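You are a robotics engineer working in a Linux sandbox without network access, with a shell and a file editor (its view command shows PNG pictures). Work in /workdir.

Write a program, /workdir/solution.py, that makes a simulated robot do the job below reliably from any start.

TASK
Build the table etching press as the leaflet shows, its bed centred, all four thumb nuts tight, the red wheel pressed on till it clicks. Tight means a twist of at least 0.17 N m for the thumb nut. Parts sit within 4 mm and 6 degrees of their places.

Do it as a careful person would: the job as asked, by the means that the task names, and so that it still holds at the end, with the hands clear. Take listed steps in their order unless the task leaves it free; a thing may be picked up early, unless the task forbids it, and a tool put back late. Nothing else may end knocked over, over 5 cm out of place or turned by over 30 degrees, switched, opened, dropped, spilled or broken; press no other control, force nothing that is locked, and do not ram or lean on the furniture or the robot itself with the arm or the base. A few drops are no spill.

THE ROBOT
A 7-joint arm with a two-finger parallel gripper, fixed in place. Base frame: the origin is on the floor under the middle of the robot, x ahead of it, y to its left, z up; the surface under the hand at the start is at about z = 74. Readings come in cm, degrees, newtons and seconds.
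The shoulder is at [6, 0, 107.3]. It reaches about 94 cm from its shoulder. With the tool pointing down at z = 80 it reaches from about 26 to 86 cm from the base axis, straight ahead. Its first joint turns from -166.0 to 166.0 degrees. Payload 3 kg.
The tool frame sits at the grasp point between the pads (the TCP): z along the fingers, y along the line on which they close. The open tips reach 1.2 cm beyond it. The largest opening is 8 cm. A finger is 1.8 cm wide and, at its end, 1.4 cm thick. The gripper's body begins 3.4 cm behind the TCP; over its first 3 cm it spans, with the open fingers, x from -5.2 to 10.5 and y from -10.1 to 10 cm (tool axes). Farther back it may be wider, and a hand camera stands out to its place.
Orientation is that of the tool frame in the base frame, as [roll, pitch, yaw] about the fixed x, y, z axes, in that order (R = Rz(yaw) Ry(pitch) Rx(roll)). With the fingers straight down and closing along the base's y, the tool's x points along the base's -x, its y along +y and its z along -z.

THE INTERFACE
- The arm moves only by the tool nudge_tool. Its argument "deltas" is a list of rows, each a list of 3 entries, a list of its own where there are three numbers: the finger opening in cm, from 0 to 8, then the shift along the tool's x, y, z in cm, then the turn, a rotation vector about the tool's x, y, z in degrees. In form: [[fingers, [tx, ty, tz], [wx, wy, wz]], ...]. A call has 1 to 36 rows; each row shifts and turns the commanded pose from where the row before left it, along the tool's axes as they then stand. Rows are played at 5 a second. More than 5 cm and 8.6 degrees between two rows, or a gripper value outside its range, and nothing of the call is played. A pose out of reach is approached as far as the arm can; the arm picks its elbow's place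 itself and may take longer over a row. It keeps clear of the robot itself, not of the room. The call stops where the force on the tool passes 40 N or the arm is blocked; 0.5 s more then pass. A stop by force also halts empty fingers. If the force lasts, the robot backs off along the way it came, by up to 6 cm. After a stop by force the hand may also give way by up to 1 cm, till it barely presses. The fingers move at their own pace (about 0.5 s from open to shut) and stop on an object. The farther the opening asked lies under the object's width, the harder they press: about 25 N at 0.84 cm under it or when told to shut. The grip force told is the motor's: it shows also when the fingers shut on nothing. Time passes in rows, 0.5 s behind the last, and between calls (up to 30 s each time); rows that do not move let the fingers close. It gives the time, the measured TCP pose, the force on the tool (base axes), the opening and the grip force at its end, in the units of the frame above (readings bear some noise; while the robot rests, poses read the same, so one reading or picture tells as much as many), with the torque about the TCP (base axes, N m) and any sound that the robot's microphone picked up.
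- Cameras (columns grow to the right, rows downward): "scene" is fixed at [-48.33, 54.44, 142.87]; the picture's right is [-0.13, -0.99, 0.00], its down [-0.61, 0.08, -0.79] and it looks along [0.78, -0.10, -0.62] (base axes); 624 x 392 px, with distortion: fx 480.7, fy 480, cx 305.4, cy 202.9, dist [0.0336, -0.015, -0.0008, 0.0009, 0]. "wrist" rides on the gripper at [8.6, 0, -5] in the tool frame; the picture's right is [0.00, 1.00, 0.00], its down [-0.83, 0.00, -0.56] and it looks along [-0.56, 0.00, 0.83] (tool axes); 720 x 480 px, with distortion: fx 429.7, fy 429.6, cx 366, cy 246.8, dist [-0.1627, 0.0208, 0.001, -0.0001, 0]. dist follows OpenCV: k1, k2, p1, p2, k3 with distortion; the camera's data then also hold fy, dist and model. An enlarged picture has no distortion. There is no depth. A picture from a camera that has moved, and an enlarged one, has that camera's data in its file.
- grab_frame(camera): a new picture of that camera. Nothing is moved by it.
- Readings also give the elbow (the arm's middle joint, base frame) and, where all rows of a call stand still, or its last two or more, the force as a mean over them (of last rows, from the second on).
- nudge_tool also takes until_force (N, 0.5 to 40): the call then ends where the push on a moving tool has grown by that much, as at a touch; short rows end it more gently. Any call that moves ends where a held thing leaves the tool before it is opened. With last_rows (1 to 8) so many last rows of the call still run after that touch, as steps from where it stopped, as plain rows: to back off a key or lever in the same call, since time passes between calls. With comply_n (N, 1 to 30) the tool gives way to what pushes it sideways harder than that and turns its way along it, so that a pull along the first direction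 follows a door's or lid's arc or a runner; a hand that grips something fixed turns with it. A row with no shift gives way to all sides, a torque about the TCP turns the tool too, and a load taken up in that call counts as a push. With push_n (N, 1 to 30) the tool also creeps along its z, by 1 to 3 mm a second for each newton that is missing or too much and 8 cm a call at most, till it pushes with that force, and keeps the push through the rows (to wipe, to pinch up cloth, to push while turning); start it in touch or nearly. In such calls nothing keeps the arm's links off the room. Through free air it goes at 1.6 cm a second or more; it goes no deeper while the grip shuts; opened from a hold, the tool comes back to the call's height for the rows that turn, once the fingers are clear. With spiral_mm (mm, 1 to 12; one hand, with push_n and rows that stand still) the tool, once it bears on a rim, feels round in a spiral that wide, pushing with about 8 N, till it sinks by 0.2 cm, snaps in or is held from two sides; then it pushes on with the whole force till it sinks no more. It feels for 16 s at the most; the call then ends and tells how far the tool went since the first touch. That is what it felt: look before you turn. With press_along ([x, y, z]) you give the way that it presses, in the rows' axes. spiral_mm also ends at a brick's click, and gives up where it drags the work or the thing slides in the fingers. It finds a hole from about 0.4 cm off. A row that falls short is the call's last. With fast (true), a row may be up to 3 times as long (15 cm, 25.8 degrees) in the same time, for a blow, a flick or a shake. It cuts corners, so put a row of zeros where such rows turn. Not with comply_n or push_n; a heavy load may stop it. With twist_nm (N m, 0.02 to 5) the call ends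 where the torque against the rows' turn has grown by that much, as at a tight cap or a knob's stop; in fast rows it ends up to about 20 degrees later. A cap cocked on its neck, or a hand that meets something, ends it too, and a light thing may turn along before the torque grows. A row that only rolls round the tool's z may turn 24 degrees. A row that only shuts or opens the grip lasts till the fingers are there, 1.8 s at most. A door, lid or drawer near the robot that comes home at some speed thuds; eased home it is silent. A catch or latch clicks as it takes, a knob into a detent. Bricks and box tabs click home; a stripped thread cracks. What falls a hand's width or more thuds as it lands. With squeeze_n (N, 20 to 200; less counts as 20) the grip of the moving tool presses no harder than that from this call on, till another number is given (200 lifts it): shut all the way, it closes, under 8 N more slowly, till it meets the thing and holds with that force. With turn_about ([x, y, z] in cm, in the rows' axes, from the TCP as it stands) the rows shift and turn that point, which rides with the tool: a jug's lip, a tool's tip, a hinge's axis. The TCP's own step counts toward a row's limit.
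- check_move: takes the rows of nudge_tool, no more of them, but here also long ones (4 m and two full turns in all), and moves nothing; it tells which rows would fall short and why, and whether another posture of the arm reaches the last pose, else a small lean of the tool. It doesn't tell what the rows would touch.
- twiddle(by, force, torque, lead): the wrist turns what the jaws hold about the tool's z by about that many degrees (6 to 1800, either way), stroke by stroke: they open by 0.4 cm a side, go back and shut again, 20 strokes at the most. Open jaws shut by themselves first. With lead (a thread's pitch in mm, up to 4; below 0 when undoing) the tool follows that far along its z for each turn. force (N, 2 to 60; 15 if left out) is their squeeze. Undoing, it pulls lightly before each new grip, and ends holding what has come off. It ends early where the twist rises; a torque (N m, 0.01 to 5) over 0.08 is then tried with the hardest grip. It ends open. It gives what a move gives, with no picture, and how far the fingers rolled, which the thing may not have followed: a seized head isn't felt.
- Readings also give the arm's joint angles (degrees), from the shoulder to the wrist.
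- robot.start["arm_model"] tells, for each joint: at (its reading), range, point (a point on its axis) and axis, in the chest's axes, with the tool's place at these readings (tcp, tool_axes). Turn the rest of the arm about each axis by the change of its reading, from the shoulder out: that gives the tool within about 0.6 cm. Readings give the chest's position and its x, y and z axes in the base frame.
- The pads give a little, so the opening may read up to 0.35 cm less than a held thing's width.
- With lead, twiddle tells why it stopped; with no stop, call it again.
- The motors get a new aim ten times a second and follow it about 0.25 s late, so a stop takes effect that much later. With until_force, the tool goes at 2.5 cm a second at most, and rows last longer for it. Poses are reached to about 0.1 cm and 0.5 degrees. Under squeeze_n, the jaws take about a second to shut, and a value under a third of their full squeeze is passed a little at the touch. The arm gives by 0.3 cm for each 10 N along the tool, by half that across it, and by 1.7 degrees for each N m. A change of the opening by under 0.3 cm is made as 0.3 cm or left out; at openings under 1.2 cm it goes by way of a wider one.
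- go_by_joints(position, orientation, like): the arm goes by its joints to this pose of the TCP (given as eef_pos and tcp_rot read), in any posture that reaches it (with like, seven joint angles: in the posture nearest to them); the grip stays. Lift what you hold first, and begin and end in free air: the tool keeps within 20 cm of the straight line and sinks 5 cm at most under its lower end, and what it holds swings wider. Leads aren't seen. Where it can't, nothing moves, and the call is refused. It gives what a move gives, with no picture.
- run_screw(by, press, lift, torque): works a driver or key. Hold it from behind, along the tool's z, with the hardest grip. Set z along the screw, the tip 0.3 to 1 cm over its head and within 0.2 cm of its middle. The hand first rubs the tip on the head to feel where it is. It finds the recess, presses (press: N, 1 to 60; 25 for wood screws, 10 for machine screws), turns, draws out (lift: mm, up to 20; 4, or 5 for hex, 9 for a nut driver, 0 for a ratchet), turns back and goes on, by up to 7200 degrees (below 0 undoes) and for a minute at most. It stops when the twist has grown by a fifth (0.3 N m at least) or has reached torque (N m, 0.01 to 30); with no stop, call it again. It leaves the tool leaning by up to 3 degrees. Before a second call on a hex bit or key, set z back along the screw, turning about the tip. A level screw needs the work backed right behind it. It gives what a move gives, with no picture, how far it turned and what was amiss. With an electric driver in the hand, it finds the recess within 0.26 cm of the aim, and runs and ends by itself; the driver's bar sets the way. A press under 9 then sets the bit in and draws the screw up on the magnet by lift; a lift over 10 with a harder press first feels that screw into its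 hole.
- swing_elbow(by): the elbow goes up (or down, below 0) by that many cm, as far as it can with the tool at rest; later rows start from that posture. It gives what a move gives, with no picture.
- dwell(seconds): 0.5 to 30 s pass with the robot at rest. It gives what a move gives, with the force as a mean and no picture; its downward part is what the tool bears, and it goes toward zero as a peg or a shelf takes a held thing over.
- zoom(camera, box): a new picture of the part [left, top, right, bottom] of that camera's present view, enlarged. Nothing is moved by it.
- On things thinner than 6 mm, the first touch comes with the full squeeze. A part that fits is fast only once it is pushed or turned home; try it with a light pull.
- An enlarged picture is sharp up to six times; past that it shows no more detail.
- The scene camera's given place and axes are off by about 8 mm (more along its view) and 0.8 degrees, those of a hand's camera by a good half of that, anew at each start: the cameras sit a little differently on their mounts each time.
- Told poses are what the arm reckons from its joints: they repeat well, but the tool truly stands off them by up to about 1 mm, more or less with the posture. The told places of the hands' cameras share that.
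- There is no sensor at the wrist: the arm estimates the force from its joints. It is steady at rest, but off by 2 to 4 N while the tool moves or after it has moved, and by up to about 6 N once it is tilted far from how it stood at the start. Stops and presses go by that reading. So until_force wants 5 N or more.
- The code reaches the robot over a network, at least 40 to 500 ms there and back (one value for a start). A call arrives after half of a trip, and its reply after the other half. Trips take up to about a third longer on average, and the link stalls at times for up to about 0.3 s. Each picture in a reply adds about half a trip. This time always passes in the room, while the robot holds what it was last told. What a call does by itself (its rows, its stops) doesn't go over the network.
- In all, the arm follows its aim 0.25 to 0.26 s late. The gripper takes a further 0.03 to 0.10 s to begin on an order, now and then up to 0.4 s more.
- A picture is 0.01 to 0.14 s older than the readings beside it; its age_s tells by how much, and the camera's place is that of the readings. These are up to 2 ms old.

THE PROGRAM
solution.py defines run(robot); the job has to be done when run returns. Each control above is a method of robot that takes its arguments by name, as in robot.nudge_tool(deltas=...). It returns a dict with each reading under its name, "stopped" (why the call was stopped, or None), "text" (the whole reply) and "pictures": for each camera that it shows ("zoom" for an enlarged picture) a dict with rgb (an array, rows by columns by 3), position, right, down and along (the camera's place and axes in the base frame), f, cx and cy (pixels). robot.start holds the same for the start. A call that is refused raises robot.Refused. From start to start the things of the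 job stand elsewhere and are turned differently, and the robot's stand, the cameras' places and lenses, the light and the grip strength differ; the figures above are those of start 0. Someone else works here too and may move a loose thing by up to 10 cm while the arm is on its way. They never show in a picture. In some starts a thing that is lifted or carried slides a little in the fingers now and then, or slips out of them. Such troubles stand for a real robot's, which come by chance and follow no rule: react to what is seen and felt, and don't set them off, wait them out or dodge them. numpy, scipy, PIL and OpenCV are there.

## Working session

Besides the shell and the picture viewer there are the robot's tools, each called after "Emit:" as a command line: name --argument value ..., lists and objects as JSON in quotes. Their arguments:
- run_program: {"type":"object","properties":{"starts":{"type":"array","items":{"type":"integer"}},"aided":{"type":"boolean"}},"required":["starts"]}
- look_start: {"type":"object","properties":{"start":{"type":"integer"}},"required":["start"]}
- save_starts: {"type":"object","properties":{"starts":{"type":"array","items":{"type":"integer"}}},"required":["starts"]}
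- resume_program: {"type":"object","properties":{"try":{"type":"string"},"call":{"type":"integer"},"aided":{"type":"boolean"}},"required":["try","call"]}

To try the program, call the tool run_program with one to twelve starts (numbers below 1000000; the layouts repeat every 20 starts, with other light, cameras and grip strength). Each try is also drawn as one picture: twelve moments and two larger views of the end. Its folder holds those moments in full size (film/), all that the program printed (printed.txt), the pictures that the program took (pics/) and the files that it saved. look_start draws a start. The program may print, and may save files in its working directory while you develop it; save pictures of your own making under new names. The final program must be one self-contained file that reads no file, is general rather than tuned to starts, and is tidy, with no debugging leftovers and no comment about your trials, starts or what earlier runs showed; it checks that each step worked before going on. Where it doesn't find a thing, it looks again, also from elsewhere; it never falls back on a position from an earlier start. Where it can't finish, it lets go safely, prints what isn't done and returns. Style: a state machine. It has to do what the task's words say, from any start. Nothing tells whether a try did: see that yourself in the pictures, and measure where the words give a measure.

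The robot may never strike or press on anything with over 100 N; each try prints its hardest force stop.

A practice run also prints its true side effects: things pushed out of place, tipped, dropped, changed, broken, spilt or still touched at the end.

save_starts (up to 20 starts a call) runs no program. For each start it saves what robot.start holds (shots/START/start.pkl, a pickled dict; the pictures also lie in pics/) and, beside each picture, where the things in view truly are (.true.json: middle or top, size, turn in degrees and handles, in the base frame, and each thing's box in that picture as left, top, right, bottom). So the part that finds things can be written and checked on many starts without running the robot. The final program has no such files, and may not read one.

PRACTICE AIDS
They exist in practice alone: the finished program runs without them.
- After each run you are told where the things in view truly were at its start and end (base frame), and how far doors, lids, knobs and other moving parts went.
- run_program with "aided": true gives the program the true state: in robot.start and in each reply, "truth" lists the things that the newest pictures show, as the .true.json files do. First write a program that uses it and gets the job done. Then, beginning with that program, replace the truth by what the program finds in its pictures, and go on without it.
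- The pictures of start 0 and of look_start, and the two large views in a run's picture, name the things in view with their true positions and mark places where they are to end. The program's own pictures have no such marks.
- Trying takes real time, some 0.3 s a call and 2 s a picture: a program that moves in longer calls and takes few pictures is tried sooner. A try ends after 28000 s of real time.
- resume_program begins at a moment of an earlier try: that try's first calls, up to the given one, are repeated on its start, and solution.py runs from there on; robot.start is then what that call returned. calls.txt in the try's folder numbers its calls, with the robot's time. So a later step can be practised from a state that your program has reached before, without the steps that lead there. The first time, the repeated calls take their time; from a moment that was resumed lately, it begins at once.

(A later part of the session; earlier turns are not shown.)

```bash
cd /workdir && sed -n 1,420p solution.py
```

```text
"""Builds the table etching press in the leaflet's order: bronze bearings, dark roller, bed,
bright roller, nylon bearings, yokes, thumb nuts and the red wheel.

Parts are found by fitting their shapes to the edges in the wrist camera's pictures. Grips are
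planned round whatever lies near, and a part that lies the wrong way up is put down and taken
anew. Each part is measured in the fingers, felt into its seat and looked at once it is let go.
The states are the methods of `Job`, at the end of the file.
"""

import itertools
import re
from dataclasses import dataclass, replace
from typing import Callable

import cv2
import numpy as np
from scipy.spatial import ConvexHull
from scipy.spatial.transform import Rotation

# ---------------------------------------------------------------------------
# Geometry. Lengths are in cm, angles in degrees, poses are 4 x 4 matrices.
# ---------------------------------------------------------------------------

X, Y, Z = np.eye(3)


def unit(v):
    v = np.asarray(v, float)
    return v / np.maximum(np.linalg.norm(v, axis=-1, keepdims=True), 1e-12)


def pose(position=(0, 0, 0), rotation=np.eye(3)):
    T = np.eye(4)
    T[:3, :3], T[:3, 3] = rotation, position
    return T


def shift(x, y, z):
    return pose((x, y, z))


def spin(rotvec):
    return pose(rotation=cv2.Rodrigues(np.radians(np.asarray(rotvec, float)))[0])


def inverse(T):
    return pose(-T[:3, :3].T @ T[:3, 3], T[:3, :3].T)


def apply(T, points):
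    return np.asarray(points, float) @ T[:3, :3].T + T[:3, 3]


def rotvec_of(T):
    return Rotation.from_matrix(T[:3, :3]).as_rotvec(degrees=True)


def angle_between(a, b):
    return float(np.degrees(np.arccos(np.clip(unit(a) @ unit(b), -1, 1))))


def bearing_of(v):
    return float(np.degrees(np.arctan2(v[1], v[0])))


def swing(a, b):
    """The smallest turn that takes direction a to direction b."""
    axis = np.cross(a, b)
    if np.linalg.norm(axis) < 1e-9:
        axis = np.cross(a, np.eye(3)[np.abs(a).argmin()])
    return spin(unit(axis) * angle_between(a, b))


def turned_in_place(T, turn):
    return pose(T[:3, 3], turn[:3, :3] @ T[:3, :3])


def gap(A, B):
    """Distance and angle between two poses."""
    return np.linalg.norm(A[:3, 3] - B[:3, 3]), np.linalg.norm(rotvec_of(inverse(A) @ B))


def blend(A, B, share):
    turn = spin(share * rotvec_of(inverse(A) @ B))
    return pose((1 - share) * A[:3, 3] + share * B[:3, 3], (A @ turn)[:3, :3])


def box(xs, ys, zs):
    return np.array(list(itertools.product(xs, ys, zs)), float)


def prism(xs, outline):
    """A (y, z) outline drawn out along x."""
    return np.array([(x, y, z) for x in xs for y, z in outline], float)


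def lathe(profile, sides=24):
    """A (radius, z) profile turned about z."""
    angles = np.arange(sides) * 2 * np.pi / sides
    return np.array([(r * np.cos(a), r * np.sin(a), z) for r, z in profile for a in angles])


def mirrored(piece, xs=(1, -1), ys=(1, -1)):
    return [piece * (sx, sy, 1) for sx in xs for sy in ys]


class Solid:
    """A body made of convex pieces, with points spread over its edges and its skin.

    `rims` are the mouths of its holes; `tinted` are the pieces whose colour tells it apart.
    """

    def __init__(self, pieces, step, rims=(), tinted=None):
        self.pieces, self.tinted = pieces, tinted or pieces
        self.corners = np.vstack(pieces)
        self.radius = np.linalg.norm(self.corners, axis=1).max()
        hulls = [ConvexHull(piece) for piece in pieces]
        planes = [np.unique(hull.equations.round(6), axis=0) for hull in hulls]
        self.planes = np.vstack(planes)
        self.first_plane = np.cumsum([0] + [len(p) for p in planes[:-1]])
        rows = []
        for index, hull in enumerate(hulls):
            edges = np.array(list(self._edge_points(hull, step)))
            others = np.delete(self._piece_distances(edges[:, :3]), index, axis=1)
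            rows.append(edges[(others > 0.01).all(axis=1)])
        for centre, radius, facing in rims:
            for out in lathe([(1, 0)], 20):
                rows.append(np.r_[centre + radius * out, np.cross(Z, out), facing * Z, facing * Z, 1])
        rows = np.vstack(rows)
        self.points, self.tangents, self.left, self.right = np.split(rows[:, :12], 4, axis=1)
        self.sharp = rows[:, 12] > 0
        self.skin = np.vstack([self._skin_points(hull, 2 * step) for hull in hulls])

    @staticmethod
    def _edge_points(hull, step):
        for i, neighbours in enumerate(hull.neighbors):
            for k, j in enumerate(neighbours):
                left, right = hull.equations[i, :3], hull.equations[j, :3]
                if j < i or left @ right > 0.9999:
                    continue
                a, b = hull.points[np.delete(hull.simplices[i], k)]
                count = max(1, round(np.linalg.norm(b - a) / step))
                for share in (np.arange(count) + 0.5) / count:
                    yield np.r_[a + share * (b - a), unit(b - a), left, right, left @ right < 0.83]

    @staticmethod
    def _skin_points(hull, step):
        points = []
        for a, b, c in hull.points[hull.simplices]:
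            n = int(max(map(np.linalg.norm, (a - b, b - c, c - a))) / step) + 1
            points += [a + (b - a) * i / n + (c - a) * j / n for i in range(n + 1) for j in range(n + 1 - i)]
        points = np.array(points)
        return points[np.unique(np.round(points / step * 1.5), axis=0, return_index=True)[1]]

    def _piece_distances(self, points):
        return np.maximum.reduceat(points @ self.planes[:, :3].T + self.planes[:, 3], self.first_plane, axis=1)

    def distance(self, points):
        """A lower bound of each point's distance from the body; below 0 inside it."""
        return self._piece_distances(points).min(axis=1)

    def hides(self, points, eye, margin=-0.01):
        """Which points the body, grown by a margin, hides from the eye."""
        start = points @ self.planes[:, :3].T + self.planes[:, 3] - margin
        rate = self.planes[:, :3] @ eye + self.planes[:, 3] - margin - start
        cross = -start / np.where(np.abs(rate) < 1e-9, 1e-9, rate)
        enter = np.maximum.reduceat(np.where(rate <= -1e-9, cross, 0), self.first_plane, axis=1)
        leave = np.minimum.reduceat(np.where(rate > -1e-9, cross, 1), self.first_plane, axis=1)
        return (np.maximum(enter, 0) < np.minimum(leave, 1)).any(axis=1)

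    def seen_edges(self, eye):
        """Indices of the edge points that show as an edge from the eye."""
        rays = eye - self.points
        left, right = (self.left * rays).sum(1) > 0, (self.right * rays).sum(1) > 0
        index = np.flatnonzero((left != right) | (left & self.sharp))
        return index[~self.hides(self.points[index], eye)]


# ---------------------------------------------------------------------------
# The kit. Each part is drawn in the axes it has in the finished press: x along the
# rollers towards the wheel, y along the bed towards the leaflet, z up from the board.
# ---------------------------------------------------------------------------

def along_x(piece):
    return piece[:, [2, 0, 1]]


def flanges(half_height):
    return mirrored(box((0.79, 1.03), (0.9, 1.69), (-half_height, half_height)))


def rod(radius, start, end, chamfer=0.0):
    return along_x(lathe([(radius - chamfer, start), (radius, start + chamfer),
                          (radius, end - chamfer), (radius - chamfer, end)]))


BOARD_THICKNESS = 0.9
BENCH = Solid([box((-80, 80), (-25, 60), (-6, -BOARD_THICKNESS))], 40)
BOARD = Solid([box((-32, 32), (-15.5, 11.5), (-BOARD_THICKNESS, 0))], 20)
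CHOCKS = Solid(
    [box((x - 0.4, x + 0.4), (-6.5, -3.5), (0, 0.9)) for x in (-27.7, -25.3, -17.7, -15.3)]
    + [box((x - 0.5, x + 0.5), (y - 0.25, y + 0.25), (0, 1.1)) for x in (-25, -18) for y in (-0.15, 3.35, 6.25, 9.75)]
    + [box((x - 0.5, x + 0.5), (-9.5, 5.5), (0, 0.9)) for x in (17.7, 23.7)]
    + [box((11.1, 12.3), (y - 0.25, y + 0.25), (0, 1.1)) for y in (-14.9, -9.9)], 0.4)
SIDES = (-6.6, 6.6)
STUDS = [(x, y) for y in (2.6, -2.6) for x in SIDES]
FRAME = Solid(
    [box((-8.43, 8.43), (-7.46, 7.46), (0, 1.03))]
    + mirrored(prism((5.94, 7.26), [(1.265, 1.03), (4.58, 1.03), (3.59, 8.95), (1.445, 8.95), (1.265, 8.68)]))
    + mirrored(box((5.94, 7.26), (-1.265, 1.265), (1.03, 1.7)), ys=(1,))
    + mirrored(box((-5.77, 5.77), (5.61, 6.78), (1.03, 4.72)), xs=(1,))
    + mirrored(box((5.33, 5.77), (5.61, 6.78), (4.72, 5.48)))
    + [lathe([(0.305, 8.95), (0.305, 10.76), (0.2, 11)], 16) + (x, y, 0) for x, y in STUDS], 0.5)
BRONZE = Solid(
    [box((-0.75, 0.75), (-1.2, 1.2), (-1, 0))]
    + mirrored(prism((-0.75, 0.75), [(0.55, 0), (1.2, 0), (1.2, 1), (0.9, 1), (0.55, 0.6)]), xs=(1,))
    + flanges(1), 0.2)
NYLON = Solid(
    [box((-0.75, 0.75), (-1.2, 1.2), (0, 1.25))]
    + mirrored(prism((-0.75, 0.75), [(0.55, 0), (1.2, 0), (1.2, -1.25), (0.9, -1.25), (0.55, -0.85)]), xs=(1,))
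    + flanges(1.25), 0.2)
DRIVE_ROLLER = Solid([rod(1.49, -5.4, 5.4, 0.1), rod(0.49, -7.8, 10, 0.14)], 0.4,
                     tinted=[rod(0.4, -7.7, -5.9), rod(0.4, 5.9, 9.9)])
TOP_ROLLER = Solid([rod(1.49, -5.4, 5.4, 0.1), rod(0.49, -7.8, 7.8, 0.14)], 0.4)
BED = Solid([box((-4.96, 4.96), (-9.96, 9.96), (-1.3, -0.55))]
            + mirrored(box((-2.43, 2.43), (8.84, 9.95), (-0.55, 1.24)), xs=(1,)), 0.4)
YOKE = Solid([box((-0.88, 0.88), (-3.79, 3.79), (-0.39, 0.39))], 0.25,
             rims=[(np.array([0, y, 0.39 * side]), 0.36, side) for y in (-2.6, 2.6) for side in (-1, 1)],
             tinted=[lathe([(0.25, 0.39)]) + y * Y for y in (-2.6, 2.6)])
NUT = Solid([apply(spin(Z * 15), lathe([(radius, -0.22), (radius, end)], 12))
             for radius, end in ((1.26, 0.76), (0.7, -0.75))], 0.2,
            rims=[(0.76 * side * Z, 0.31, side) for side in (-1, 1)])
WHEEL = Solid([along_x(lathe([(2.47, -0.22), (2.65, -0.07), (2.65, 1.04), (2.47, 1.21)])),
               rod(1.1, -1.2, -0.22)], 0.3)


# ---------------------------------------------------------------------------
# Pictures, and the fitting of solids to their edges
# ---------------------------------------------------------------------------

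class View:
    """A picture with its camera. `screens` are (solid, pose) pairs that stand in the way."""

    def __init__(self, picture, mount_error=np.eye(4), screens=()):
        axes = np.array([picture["right"], picture["down"], picture["along"]]).T
        self.told = pose(picture["position"], Rotation.from_matrix(axes).as_matrix())
        self.correct(mount_error)
        self.screens = list(screens)
        self.focal = np.array([picture["f"], picture.get("fy", picture["f"])])
        self.centre = np.array([picture["cx"], picture["cy"]])
        self.rgb = np.ascontiguousarray(picture["rgb"], np.uint8)
        if picture.get("dist") is not None:
            K = np.array([[self.focal[0], 0, self.centre[0]], [0, self.focal[1], self.centre[1]], [0, 0, 1]])
            self.rgb = cv2.undistort(self.rgb, K, np.asarray(picture["dist"], float))
        self.size = np.array(self.rgb.shape[1::-1])
        self.tone = np.log(cv2.GaussianBlur(self.rgb.astype(np.float32), (0, 0), 0.8) + 40)

    def correct(self, mount_error):
        self.pose = self.told @ mount_error
        self.eye = self.pose[:3, 3]

    def project(self, points):
        local = (np.asarray(points) - self.eye) @ self.pose[:3, :3]
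        return local[..., :2] / np.maximum(local[..., 2:], 0.1) * self.focal + self.centre

    def pixels_per_cm(self, point):
        return self.focal[0] / max((point - self.eye) @ self.pose[:3, 2], 1.0)

    def shows(self, points, border=3):
        pixels = self.project(points)
        shown = ((pixels > border) & (pixels < self.size - 1 - border)).all(axis=1)
        for solid, T in self.screens:
            back = inverse(T)
            shown &= ~solid.hides(apply(back, points), apply(back, self.eye), 0.06)
        return shown

    def edges_of(self, solid, T):
        """The solid's edge points in view: indices, places, pixels and normals in the picture."""
        index = solid.seen_edges(apply(inverse(T), self.eye))
        index = index[self.shows(apply(T, solid.points[index]))]
        points = apply(T, solid.points[index])
        pixels = self.project(points)
        along = self.project(points + 0.01 * solid.tangents[index] @ T[:3, :3].T) - pixels
        keep = np.linalg.norm(along, axis=1) > 0.003 * self.pixels_per_cm(T[:3, 3])
        return index[keep], points[keep], pixels[keep], unit(along[keep])[:, ::-1] * (1, -1)

    def steps_across(self, pixels, normals, reach):
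        """Offsets and strengths of the colour steps that lie along each normal."""
        offsets = np.arange(-reach - 2, reach + 3, dtype=float)
        grid = pixels[:, None] + offsets[:, None] * normals[:, None]
        side = (normals[:, ::-1] * (1, -1))[:, None]
        profile = sum(cv2.remap(self.tone, (grid + k * side).astype(np.float32), None, cv2.INTER_LINEAR,
                                borderMode=cv2.BORDER_REPLICATE) for k in (-3, -1.5, 0, 1.5, 3)) / 5
        slope = np.linalg.norm(profile[:, 2:] - profile[:, :-2], axis=2)
        before, here, after = slope[:, :-2], slope[:, 1:-1], slope[:, 2:]
        peak = (here >= before) & (here > after)
        fine = 0.5 * (before - after) / np.minimum(before - 2 * here + after, -1e-6)
        return offsets[2:-2] + np.where(peak, fine, 0), peak * here ** 2 / (here ** 2 + 0.1 ** 2)

    def pixel_rates(self, points, normals):
        """Pixels that each point moves along its normal for a cm along the base axes."""
        local = (points - self.eye) @ self.pose[:3, :3]
        across = normals * self.focal / local[:, 2:]
        return np.c_[across, -(across * local[:, :2]).sum(1) / local[:, 2]] @ self.pose[:3, :3].T


def match_edges(view, solid, T, spread):
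    """Pair the solid's edges with picture edges about `spread` cm away.

    Gives the points, their rates, the misses (both in units of the spread) and weights.
    """
    _, points, pixels, normals = view.edges_of(solid, T)
    if not len(points):
        return points, points, np.zeros(0), np.zeros(0)
    width = max(spread * view.pixels_per_cm(T[:3, 3]), 1.0)
    offsets, strengths = view.steps_across(pixels, normals, int(2.5 * width) + 1)
    likely = strengths * np.exp(-0.5 * (offsets / width) ** 2)
    misses = (likely ** 2 * offsets).sum(1) / ((likely ** 2).sum(1) + 1e-12)
    return points, view.pixel_rates(points, normals) / width, misses / width, likely.max(axis=1)


def fit_pose(views, solid, T, spreads, slack=(1.0, 30.0), axes=np.eye(3)):
    """Move a solid till its edges lie on those in the views; gives its pose and a score from 0 to 1.

    `slack` is how far (cm, degrees) it may well have to go, alike or for each of the `axes`.
    """
    first = T
    stiffness = 3 / np.r_[np.ones(3) * slack[0], np.radians(np.ones(3) * slack[1])] ** 2
    score = 0.0
    for spread in spreads:
        points, rates, misses, weights = map(np.concatenate, zip(*[match_edges(v, solid, T, spread) for v in views]))
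        if len(points) < 8:
            return T, 0.0
        J = np.c_[rates @ axes, np.cross(points - T[:3, 3], rates) @ axes]
        back = np.r_[(first - T)[:3, 3] @ axes, np.radians(rotvec_of(first @ inverse(T))) @ axes]
        step = np.linalg.solve((J.T * weights) @ J + np.diag(stiffness), (J.T * weights) @ misses + stiffness * back)
        T = pose(axes @ step[:3]) @ turned_in_place(T, spin(np.degrees(axes @ step[3:])))
        score = float(weights.mean())
    return T, score


def likeness(view, solid, T):
    """From 0 to 1: how well the picture bears out the solid's edges, in their worst direction."""
    normals, weights = view.edges_of(solid, T)[3], match_edges(view, solid, T, 0.06)[3]
    facing = (normals @ lathe([(1, 0)])[:, :2].T) ** 4
    return float((weights @ facing / (facing.sum(0) + 0.3)).min())


def evidence(views, solid, T):
    """Edges that the pictures bear out count for a pose, those that they lack against it."""
    return sum((match_edges(view, solid, T, 0.05)[3] - 0.4).sum() for view in views)


def fit_mount(views, solid, T, mount_error, spreads, marks=()):
    """Fit an upright solid's place and the camera's error on its mount together.

    `marks` are (view, solid, pose) of things whose places are known.
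    """
    for spread in spreads:
        normal, right = np.diag([0.1, 0.1, 0.1, 1, 4, 4, 4, 1e4, 1e4, 1e4]), np.zeros(10)
        for view, thing, place in [(view, solid, T) for view in views] + list(marks):
            view.correct(mount_error)
            points, rates, misses, weights = match_edges(view, thing, place, spread)
            local = rates @ view.pose[:3, :3]
            by_place = np.c_[rates, np.cross(points - T[:3, 3], rates)[:, 2]] * (thing is solid)
            J = np.c_[by_place, -local, -np.cross(apply(inverse(view.pose), points), local)]
            normal += (J.T * weights) @ J
            right += (J.T * weights) @ misses
        step = np.linalg.solve(normal, right)
        T = pose(step[:3]) @ turned_in_place(T, spin(Z * np.degrees(step[3])))
        mount_error = mount_error @ pose(step[4:7]) @ spin(np.degrees(step[7:]))
    for view in views:
        view.correct(mount_error)
    return T, mount_error


def narrowing(first, last=0.04, rounds=10):
    return list(np.geomspace(first, last, rounds)) + [last]


# ---------------------------------------------------------------------------
# Colours, and the search for a solid in a picture
# ---------------------------------------------------------------------------

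def ramp(value, zero, one):
    return np.clip((value - zero) / (one - zero), 0, 1)


def channels(rgb):
    return cv2.split(rgb.astype(np.float32) + 30)


def green(rgb):
    hue, saturation, _ = cv2.split(cv2.cvtColor(rgb.astype(np.float32) / 255, cv2.COLOR_RGB2HSV))
    return ramp(np.abs(hue - 150), 50, 30) * ramp(saturation, 0.1, 0.25)


def brassy(rgb):
    r, g, b = channels(rgb)
    return ramp((2 * g - r - b) / g, 0.03, 0.18) * ramp(r / g, 0.9, 0.98)


def gleaming(rgb):
    return brassy(rgb) + 1.5 * np.log(channels(rgb)[1] / 180)


def white(rgb):
    return 2.5 * np.log(np.minimum.reduce(channels(rgb)) / 180)


def dark(rgb):
    return -2.5 * np.log(np.maximum.reduce(channels(rgb)) / 180)


def red(rgb):
    r, g, _ = channels(rgb)
    return ramp(r / g, 1.35, 1.7)


def brown(rgb):
```

```bash
cd /workdir && cat src/[0-8]*.py | cmp - solution.py && echo same && sed -n 420,900p solution.py
```

```text
same
def brown(rgb):
    r, g, b = channels(rgb)
    return ramp(r / g, 1.03, 1.12) * ramp((r + b) / g, 1.9, 2.15)


def contrast(inside, outside):
    """From -1 to 1: how cleanly a colour is stronger inside. Each side is its mean and its mean square."""
    lead = inside[..., 0] - outside[..., 0]
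    scatter = sum(side[..., 1] - side[..., 0] ** 2 for side in (inside, outside))
    return lead / np.sqrt(lead ** 2 + 2 * scatter + 0.2 ** 2)


class Plan:
    """A level square of a picture, seen as from above: its colours and its edges by direction."""

    DIRECTIONS = 12

    def __init__(self, view, middle, half_cells, cell):
        self.view, self.middle, self.half, self.cell = view, np.asarray(middle, float), half_cells, cell
        ticks = np.arange(-half_cells, half_cells + 1) * cell
        ground = self.middle + np.dstack([*np.meshgrid(ticks, ticks), np.zeros((len(ticks), len(ticks)))])
        pixels = view.project(ground).astype(np.float32)
        smooth = cv2.GaussianBlur(view.rgb, (0, 0), max(0.6, 0.4 * cell * view.pixels_per_cm(self.middle)))
        self.rgb = cv2.remap(smooth, pixels, None, cv2.INTER_LINEAR, borderMode=cv2.BORDER_REPLICATE)
        self.shown = ((pixels > 2) & (pixels < view.size - 3)).all(axis=2)
        tone = np.log(self.rgb.astype(np.float32) + 40)
        dx, dy = cv2.Sobel(tone, -1, 1, 0) / 4, cv2.Sobel(tone, -1, 0, 1) / 4
        xx, yy, xy = (dx * dx).sum(2), (dy * dy).sum(2), (dx * dy).sum(2)
        strength = self.shown * (xx + yy) / (xx + yy + 0.1 ** 2)
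        direction = np.arctan2(2 * xy, xx - yy) / 2
        self.edges = []
        for k in range(self.DIRECTIONS):
            own = (strength * np.cos(direction - k * np.pi / self.DIRECTIONS) ** 8).astype(np.float32)
            self.edges.append(0.3 * own + 0.7 * cv2.dilate(own, np.ones((3, 3))))

    def tint(self, colour):
        layer = colour(self.rgb).astype(np.float32)
        return np.dstack([layer, layer ** 2])

    def peaks(self, layer, count, apart):
        """The places of a layer's highest values, with these values."""
        layer = (layer * self.shown).astype(np.float32)
        for _ in range(count):
            y, x = np.unravel_index(layer.argmax(), layer.shape)
            yield float(layer[y, x]), self.middle + np.array([x - self.half, y - self.half, 0]) * self.cell
            cv2.circle(layer, (int(x), int(y)), int(apart / self.cell), -1, -1)

    def cells(self, points):
        """Where points show, in cells from the middle."""
        rays = points - self.view.eye
        ground = self.view.eye + rays * (self.middle[2] - self.view.eye[2]) / rays[:, 2:]
        return (ground - self.middle)[:, :2] / self.cell

    def scores(self, solid, T, tint, reach):
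        """How well the solid fits at each shift of up to `reach` cells from pose T."""
        def mean_over(layers, cells):
            corners = np.clip(np.round(cells).astype(int) + self.half - reach, 0, 2 * (self.half - reach))
            size = 2 * reach + 1
            return sum(layer[y:y + size, x:x + size] for layer, (x, y) in zip(layers, corners)) / len(cells)

        def some(items, count):
            return items[np.linspace(0, len(items) - 1, count).astype(int)]

        index = some(solid.seen_edges(apply(inverse(T), self.view.eye)), 90)
        points = apply(T, solid.points[index])
        cells = self.cells(points)
        along = self.cells(points + 0.01 * solid.tangents[index] @ T[:3, :3].T) - cells
        kinds = np.round(np.arctan2(along[:, 0], -along[:, 1]) * self.DIRECTIONS / np.pi).astype(int)
        by_edges = mean_over([self.edges[k % self.DIRECTIONS] for k in kinds], cells)
        shape = np.zeros(self.shown.shape, np.uint8)
        for piece in solid.tinted:
            outline = cv2.convexHull(np.round(self.cells(apply(T, piece)) + self.half).astype(np.int32))
            cv2.fillConvexPoly(shape, outline, 1)
        ring = cv2.dilate(shape, np.ones((7, 7))) - cv2.dilate(shape, np.ones((3, 3)))
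        inside, outside = (mean_over([tint] * 50, some(np.argwhere(mask)[:, ::-1] - self.half, 50))
                           for mask in (shape, ring))
        return 0.6 * by_edges + 0.4 * contrast(inside, outside)


def search(view, solid, colour, turns, middle, reach, cell, peaks=1):
    """Try a solid in each of the turns within `reach` of a point; gives (score, pose), best first."""
    cells = int(np.ceil(reach / cell))
    slant = max(abs(unit(middle - view.eye)[2]), 0.4)
    plan = Plan(view, middle, cells + int(solid.radius / slant / cell) + 5, cell)
    tint = plan.tint(colour)
    found = []
    for turn in turns:
        T = pose(middle, turn[:3, :3])
        scores = plan.scores(solid, T, tint, cells)
        for _ in range(peaks):
            y, x = np.unravel_index(scores.argmax(), scores.shape)
            found.append((float(scores[y, x]), shift((x - cells) * cell, (y - cells) * cell, 0) @ T))
            cv2.circle(scores, (int(x), int(y)), int(2 / cell), -1, -1)
    return sorted(found, key=lambda item: -item[0])


def spot_frame(view, bench_height):
    """The frame's rough pose from one picture, its y away from the robot, with a score."""
    plan = Plan(view, (0, 0, bench_height + 4), 100, 1.0)
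    found = []
    for _, middle in plan.peaks(cv2.blur(green(plan.rgb) * plan.shown, (17, 17)), 3, 14):
        middle[2] = bench_height + BOARD_THICKNESS
        turns = [spin(Z * (bearing_of(middle) + angle)) for angle in range(-180, 0, 6)]
        found += search(view, FRAME, green, turns, middle, 7, 0.4)
    return max(found, key=lambda item: item[0])


def calibrate(views, marks, frame):
    """The frame's pose and the wrist camera's error on its mount, with the worst view's score."""
    seen = []
    for view in views:
        turns = [turned_in_place(frame, spin(Z * angle)) for angle in (-4, -2, 0, 2, 4)]
        rough = search(view, FRAME, green, turns, frame[:3, 3], 4, 0.25)[0][1]
        sight = unit(frame[:3, 3] - view.eye)
        fits = [fit_pose([view], FRAME, pose(depth * sight) @ rough, narrowing(0.4, 0.07), (2, 2))
                for depth in (-1.5, 0, 1.5)]
        seen.append(max(fits, key=lambda fit: fit[1])[0])
    rates = np.vstack([np.c_[np.eye(3), -view.pose[:3, :3]] for view in views])
    both = np.linalg.lstsq(rates, np.concatenate([apply(T, 5 * Z) - 5 * Z for T in seen]), rcond=None)[0]
    frame = pose(both[:3]) @ spin(Z * bearing_of(np.median([T[:3, 0] for T in seen], axis=0)))
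    frame, error = fit_mount(views, FRAME, frame, pose(both[3:]), narrowing(0.3, 0.06))
    frame, error = fit_mount(views, FRAME, frame, error, narrowing(0.12, rounds=14), marks)
    return frame, error, min(match_edges(view, FRAME, frame, 0.07)[3].mean() for view in views)


# ---------------------------------------------------------------------------
# The robot: its shape, its kinematics and its plain moves
# ---------------------------------------------------------------------------

FINGERS_DOWN = spin(Y * 180)
CAMERA_SLANT = 34.2
CLEAR_HEIGHT = 13.0
PAD_MIDDLE = 0.3
TOUCH = 14
CAMERA = shift(8.6, 0, -5) @ spin(Y * -CAMERA_SLANT) @ spin(Z * 90)
HAND = Solid([
    np.vstack([box((-1.9, 1.9), (-10.1, 10.1), (-3.5,)), box((-2.9, 2.9), (-10.4, 10.4), (-11,))]),
    box((-5.2, -2.4), (-2, 2), (-9.1, -4.8)),
    apply(CAMERA, box((-2.1, 2.1), (-1.3, 1.3), (-2.7, 0))),
    np.vstack([box((2.4,), (-0.8, 0.8), (-9.3, -8)), box((8.3,), (-0.8, 0.8), (-7.2, -5.9))]),
    lathe([(7.5, -11), (7.5, -15), (5.5, -20)], 8)], 0.6)
FINGER = Solid([
    np.vstack([box((-0.9, 0.9), (0, 1.45), (-0.6, 1.0)), box((-0.7, 0.7), (0, 1.45), (1.2,))]),
    np.vstack([box((-0.9, 0.9), (0.8, 1.6), (-0.6,)), box((-1.1, 1.1), (1.7, 2.65), (-2.3,))]),
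    box((-1.1, 1.1), (1.2, 2.65), (-3.6, -2.3))], 0.2)
PAD_SIDE = Solid([box((0.87, 0.88), (-0.47, 0.47), (-0.55, 0.96))], 0.04)


def hand_bodies(tool, opening):
    """The hand's body and its two fingers as (solid, pose) pairs."""
    aside = shift(0, opening / 2, 0)
    return [(HAND, tool), (FINGER, tool @ aside), (FINGER, tool @ spin(Z * 180) @ aside)]


def pad_marks(view, tool, opening):
    """The pads' dark sides, which face the camera, as (view, solid, pose)."""
    view.screens = []
    return [(view, PAD_SIDE, tool @ shift(0, side * (opening / 2 + 0.465), 0)) for side in (-1, 1)]


def too_close(first, second, margin):
    """Whether two (solid, pose) pairs come within a margin of each other."""
    if np.linalg.norm(first[1][:3, 3] - second[1][:3, 3]) > first[0].radius + second[0].radius + margin:
        return False
    for (solid, T), (other, other_T) in ((first, second), (second, first)):
        points = apply(inverse(T) @ other_T, other.skin)
        near = ((points > solid.corners.min(0) - margin) & (points < solid.corners.max(0) + margin)).all(axis=1)
        if near.any() and solid.distance(points[near]).min() < margin:
            return True
    return False


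class Kinematics:
    def __init__(self, start, origin):
        model = start["arm_model"]
        chest = inverse(origin) @ pose(start["chest position"], np.array(start["chest axes"]).T)
        self.ahead = bearing_of(chest[:3, 0])
        self.zero, self.limits = np.array(model["at"]), np.array(model["range"])
        self.points, self.axes = apply(chest, model["point"]), unit(model["axis"]) @ chest[:3, :3].T
        self.tool = chest @ pose(model["tcp"], Rotation.from_matrix(np.array(model["tool_axes"]).T).as_matrix())

    def forward(self, joints):
        """The tool's pose, and each joint's axis and place."""
        turns = Rotation.from_rotvec(self.axes * (joints - self.zero)[:, None], degrees=True).as_matrix()
        R, t, axes, points = np.eye(3), np.zeros(3), [], []
        for turn, axis, point in zip(turns, self.axes, self.points):
            axes.append(R @ axis)
            points.append(R @ point + t)
            t, R = t + R @ (point - turn @ point), R @ turn
        return pose(t, R) @ self.tool, np.array(axes), np.array(points)

    def wrist(self, joints):
        """The middles of the wrist's three bulges."""
        tool, axes, points = self.forward(joints)
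        return np.array([points[5], points[5] + 8 * axes[5], apply(tool, -24 * Z)])

    def follow(self, target, joints, margin=3):
        """Joint angles for a pose, near the given ones and with the same third joint, or None."""
        last = np.inf
        for round_ in range(40):
            tool, axes, points = self.forward(joints)
            error = np.r_[(target - tool)[:3, 3] / 30, np.radians(rotvec_of(target @ inverse(tool)))]
            size = np.linalg.norm(error)
            if size < 2e-3:
                return joints
            if round_ > 8 and size > 0.97 * last:
                break
            J = np.vstack([np.cross(axes, tool[:3, 3] - points).T / 30, axes.T]) * (1, 1, 0, 1, 1, 1, 1)
            step = np.degrees(J.T @ np.linalg.solve(J @ J.T + 1e-3 * np.eye(6), error))
            low = np.maximum(self.limits[:, 0] + margin, (-360, -360, -360, 30 + margin, -360, -360, -360))
            joints = np.clip(joints + step * min(1, 35 / np.abs(step).max()), low, self.limits[:, 1] - margin)
            last = size
        return None

    def solve(self, target, margin=5):
        """Joint angles for a pose with the elbow up, or None."""
        wrist = apply(target, -21 * Z) - self.points[0]
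        if np.linalg.norm(wrist) > 81:
            return None
        heading = bearing_of(wrist)
        middle = self.limits[6].mean()
        roll = (heading - bearing_of(target[:3, 1]) + 90 - middle + 180) % 360 + middle - 180
        waist = (heading - self.ahead + 180) % 360 - 180
        for swivel in (0, 35, -35, 65, -65):
            joints = self.follow(target, np.array([waist - swivel / 2, 20, swivel, 100, 0, 60, roll]), margin)
            if joints is not None:
                return joints
        return None


class Trouble(Exception):
    """A step did not go as planned."""


class Arm:
    """The robot's controls, with all poses in the axes of `origin`."""

    def __init__(self, robot):
        self.robot = robot
        self.reply = robot.start
        self.asked_opening = min(robot.start["opening"], 8.0)
        self.mount_error = np.eye(4)
        self.adrift = False             # the commanded pose is known only roughly, as after a stop
        self.heard = ""                 # the latest sound
        self.load = np.zeros((0, 3))    # corners of what the fingers hold, in the tool's axes
        self.lens = View(robot.start["pictures"]["wrist"])
        self.origin = self.aim = np.eye(4)
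        self.move_origin(np.eye(4))

    def move_origin(self, origin):
        self.origin = self.origin @ origin
        self.aim = inverse(origin) @ self.aim
        self.kinematics = Kinematics(self.robot.start, self.origin)
        self.read(self.reply)

    def read(self, reply):
        """Take in a reply; gives why its call was stopped, or None."""
        self.reply = reply
        turn = Rotation.from_euler("xyz", reply["tcp_rot"], degrees=True).as_matrix()
        self.pose = inverse(self.origin) @ pose(reply["eef_pos"], turn)
        self.joints = np.array(reply["joint angles"], float)
        self.twist = np.array(reply["ft_torque"], float) @ turn[:, 2]
        self.opening = reply["opening"]
        self.heard = ([self.heard] + re.findall(r"heard: (.*)", reply["text"]))[-1]
        distance, angle = gap(self.aim, self.pose)
        if reply["stopped"] or distance > 0.4 or angle > 1.5:
            self.aim, self.adrift = self.pose, True
        return reply["stopped"]

    def rows_to(self, target, step):
        distance, angle = gap(self.aim, target)
        count = int(max(distance / step, angle / min(8.3, 4 * step))) + 1
        path = [blend(self.aim, target, k / count) for k in range(count + 1)]
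        self.aim = target
        changes = [inverse(a) @ b for a, b in zip(path, path[1:])]
        return [[self.asked_opening, c[:3, 3].tolist(), rotvec_of(c).tolist()] for c in changes]

    def still_rows(self, count):
        return [[self.asked_opening, [0, 0, 0], [0, 0, 0]]] * count

    def play(self, rows, **options):
        for first in range(0, len(rows), 36):
            reply = self.robot.nudge_tool(deltas=rows[first:first + 36], **options)
            if reply["stopped"]:
                break
        return self.read(reply)

    def move(self, target, step=3.0, **options):
        start, way = self.aim, (target - self.aim)[:3, 3]
        stopped = self.play(self.rows_to(target, step), **options)
        if stopped and "row's line" in stopped:
            self.aim = blend(start, target, (self.pose - start)[:3, 3] @ way / (way @ way))
        return stopped

    def move_freely(self, target, step=3.0):
        if self.move(target, step):
            raise Trouble(f"a move was stopped: {self.reply['stopped']}")

    def feel_along(self, targets):
        """Go slowly through poses, as far as a firm touch."""
        for target in targets:
            if self.move(target, 0.3, until_force=TOUCH):
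                break

    def roll_rows(self, angle, step=23.9):
        count = int(abs(angle) / step) + 1
        self.aim = self.aim @ spin(Z * angle)
        return [[self.asked_opening, [0, 0, 0], [0, 0, angle / count]]] * count

    def set_fingers(self, opening):
        self.asked_opening = float(np.clip(opening, 0, 8))
        self.play(self.still_rows(3))

    def raised(self, tool):
        """The pose above `tool` at which the hand and its load clear the press."""
        points = np.vstack([apply(T, solid.corners) for solid, T in hand_bodies(np.eye(4), 8)] + [self.load])
        return pose(Z * max(0, CLEAR_HEIGHT - apply(tool, points)[:, 2].min())) @ tool

    def travel(self, target):
        """Go up, across by the joints, and down again."""
        if np.less(gap(self.aim, target), (3, 20)).all() and not self.adrift:
            return self.move_freely(target, 1.5)
        start, end = self.raised(self.aim), self.raised(target)
        if gap(start, self.aim)[0] > 0.3:
            self.move_freely(start)
        joints = self.kinematics.solve(end)
        if joints is None:
            raise Trouble("a pose is out of reach")
        self.cross_to(end, joints)
        if gap(self.aim, target)[0] > 0.05:
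            self.move_freely(target)

    def cross_to(self, end, joints, splits=4):
        """Go by the joints above the press, halving legs that are long or that the arm refuses."""
        if not splits or (gap(self.pose, end)[0] < 28 and np.abs(joints - self.joints)[:6].max() < 50):
            told = self.origin @ end
            angles = Rotation.from_matrix(told[:3, :3]).as_euler("xyz", degrees=True)
            try:
                reply = self.robot.go_by_joints(
                    position=told[:3, 3].tolist(), orientation=angles.tolist(), like=joints.tolist())
            except self.robot.Refused:
                if not splits:
                    raise
            else:
                self.aim, self.adrift = end, False
                if self.read(reply):
                    raise Trouble(f"a move was stopped: {reply['stopped']}")
                return
        halfway = (self.joints + joints) / 2
        middle = pose((self.pose + end)[:3, 3] / 2, self.kinematics.forward(halfway)[0][:3, :3])
        self.cross_to(self.raised(middle), halfway, splits - 1)
        self.cross_to(end, joints, splits - 1)

    def picture(self, points=None):
        """A wrist picture without distortion, enlarged round the given points if there are any."""
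        self.lens.told = self.pose @ CAMERA
        self.lens.correct(self.mount_error)
        size = self.lens.size
        pixels = np.array([(0, 0), size]) if points is None else self.lens.project(points)
        half = size / 2 * np.clip((np.ptp(pixels, axis=0) / size).max(), 1 / 5, 1)
        middle = np.clip((pixels.min(0) + pixels.max(0)) / 2, half, size - half)
        corners = np.round(np.r_[middle - half, middle + half]).astype(int).tolist()
        view = View(self.robot.zoom(camera="wrist", box=corners)["pictures"]["zoom"])
        view.told, view.screens = self.lens.told, hand_bodies(self.pose, self.opening)[1:]
        view.correct(self.mount_error)
        return view


# ---------------------------------------------------------------------------
# The kinds of parts: how each may lie, how it is gripped and where it goes
# ---------------------------------------------------------------------------

@dataclass(eq=False)
class Grip:
    tool: np.ndarray
    width: float
    cost: float


def grips(closing, width, pads, leans, cost=0.0, back=0.0):
    """Grips that close along a part's x or y, with the pads' middle at each of `pads`, less `back`
    along the fingers. The hand comes from above, leaning about the closing line by each of `leans`."""
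    upright = pose(rotation=np.array([np.cross(closing, -Z), closing, -Z]).T)
    return [Grip(pose(pad) @ spin(closing * lean) @ upright @ spin(Z * flip) @ pose(-(PAD_MIDDLE + back) * Z),
                 width, cost)
            for pad in pads for lean in leans for flip in (0, 180)]


def bearing_grips(height):
    return (grips(X, 2.06, [(0, 1.3, height)], ALL_ROUND)
            + grips(X, 2.06, [(0, 1.3, 0), (0, 1.3, -height)], ALL_ROUND, cost=0.6)
            + grips(Y, 3.38, [(0.7, 0, 0)], ALL_ROUND, cost=1.0))


def turns_about(axis, count):
    return [spin(axis * 360 * k / count) for k in range(count)]


@dataclass(eq=False)
class Kind:
    name: str
    solid: Solid
    colour: Callable
    seats: list          # where the parts of this kind end up
    ups: list            # (direction that may point up as it lies, range of yaws that differ)
    symmetries: list
    grips: list
    slide: float = 0.3   # how far it may slide home by itself where the hand cannot follow
    proud: float = 0.0   # how far from its seat it stops till it is screwed or pressed home
    play: tuple = (0.33, 0.3, 0.25)
    looms: float = 0.0   # how much nearer than it is it looks in the fingers
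    topples: float = 24  # the tilt from which it no longer falls back on to its base
    way_in: tuple = ()   # offsets from the seat to pass through
    round: bool = False  # turned about its x
    sideways: bool = False

    @property
    def small(self):
        return self.solid.radius < 3.5

    @property
    def entry(self):
        """The way out of its seat."""
        return X if self.sideways else Z

    @property
    def hover(self):
        """How far from its seat it is clear of the press."""
        return 11.5 - (self.seats[0] + self.solid.corners.min(axis=0)) @ self.entry

    def rests(self):
        """For each way in which it may lie, the turns in which it may then be found."""
        return [[spin(Z * yaw) @ swing(up, Z) for yaw in range(0, span, 15 if self.small else 4)]
                for up, span in self.ups]

    def settled(self, T):
        """The same pose; for a round part, the one with its z as far up as may be."""
        up = T[2, :3]
        return T @ spin(X * -np.degrees(np.arctan2(up[1], up[2]))) if self.round else T

    def nearest(self, T, other):
        """Of the poses that look the same as T, the one nearest to another."""
        alike = [T @ symmetry for symmetry in self.symmetries]
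        if self.round:
            alike = [pose(S[:3, 3], (swing(other[:3, 0], S[:3, 0]) @ other)[:3, :3]) for S in alike]
        return min(alike, key=lambda S: gap(S, other)[1])

    def tilt(self, T, up):
        """By how much a pose differs from lying with a given direction up."""
        if self.round:
            return abs(angle_between(T[2, :3], X) - angle_between(up, X))
        return min(angle_between(T[2, :3], symmetry[:3, :3] @ up) for symmetry in self.symmetries)

    def angle(self, T, other):
        """By how much two poses differ in what matters of their turn."""
        return angle_between(T[:3, 2], other[:3, 2]) if self.solid is NUT else gap(self.nearest(T, other), other)[1]


ALIKE, SURE = 0.35, 0.55
ALL_ROUND = range(0, 360, 10)
BEARING_UPS = [(Z, 180), (-Z, 180), (X, 360), (Y, 360)]
BRONZE_BEARINGS = Kind("bronze bearing", BRONZE, brassy, [(x, 0, 2.8) for x in SIDES], BEARING_UPS,
                       turns_about(Z, 2), bearing_grips(0.6), slide=4.6)
ROLLS = [spin(X * angle) for angle in (0, 8, -8, 13, -13)]
ONE_END_FIRST = tuple(shift(x, 0, z) @ spin(Y * -tilt) for x, z, tilt in (
    (0, 4, 0), (0.1, 2.8, 6), (0.1, 1.65, 6), (-0.12, 1.6, 6), (-0.12, 1.1, 0), (0, 0.7, 0)))
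DARK_ROLLER = Kind("dark roller", DRIVE_ROLLER, white, [(0, 0, 3.3)], [(Z, 360)], ROLLS,
                   grips(Y, 3.0, [(x, 0, 0) for x in (-1.3, 1.3)], (0, -10, 10, -25, 25)),
                   way_in=ONE_END_FIRST, round=True)
PRESS_BED = Kind("bed", BED, brown, [(0, 0, 6.1)], [(Z, 180)], turns_about(Z, 2),
                 grips(Y, 1.2, [(0, -9.4, 0.6)], (0,)), play=(0.4, 0.2, 0.25))
BRIGHT_ROLLER = Kind("bright roller", TOP_ROLLER, white, [(0, 0, 7.1)], [(Z, 180)],
                     [turn @ roll for turn in turns_about(Z, 2) for roll in ROLLS],
                     grips(Y, 3.0, [(0, 0, 0)], (0, -10, 10, -25, 25)), play=(0.13, 0.35, 0.25), round=True)
NYLON_BEARINGS = Kind("nylon bearing", NYLON, white, [(x, 0, 7.6) for x in SIDES], BEARING_UPS,
                      turns_about(Z, 2), bearing_grips(0.95), slide=1.4)
YOKES = Kind("yoke", YOKE, dark, [(x, 0, 9.4) for x in SIDES], [(Z, 180)],
             turns_about(Z, 2) + [spin(X * 180), spin(Y * 180)],
             grips(X, 1.8, [(0, 0, 0.68)], (0, -10, 10, -20, 20)) + grips(X, 1.8, [(0, 2.4, 0.68)], (0, -20), cost=1))
THUMB_NUTS = Kind("thumb nut", NUT, gleaming, [(x, y, 10.5) for x, y in STUDS], [(Z, 30), (-Z, 30), (X, 360)],
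                  turns_about(Z, 12), grips(X, 2.415, [(0, 0, 0.25)], range(0, 181, 10), back=0.35)
```

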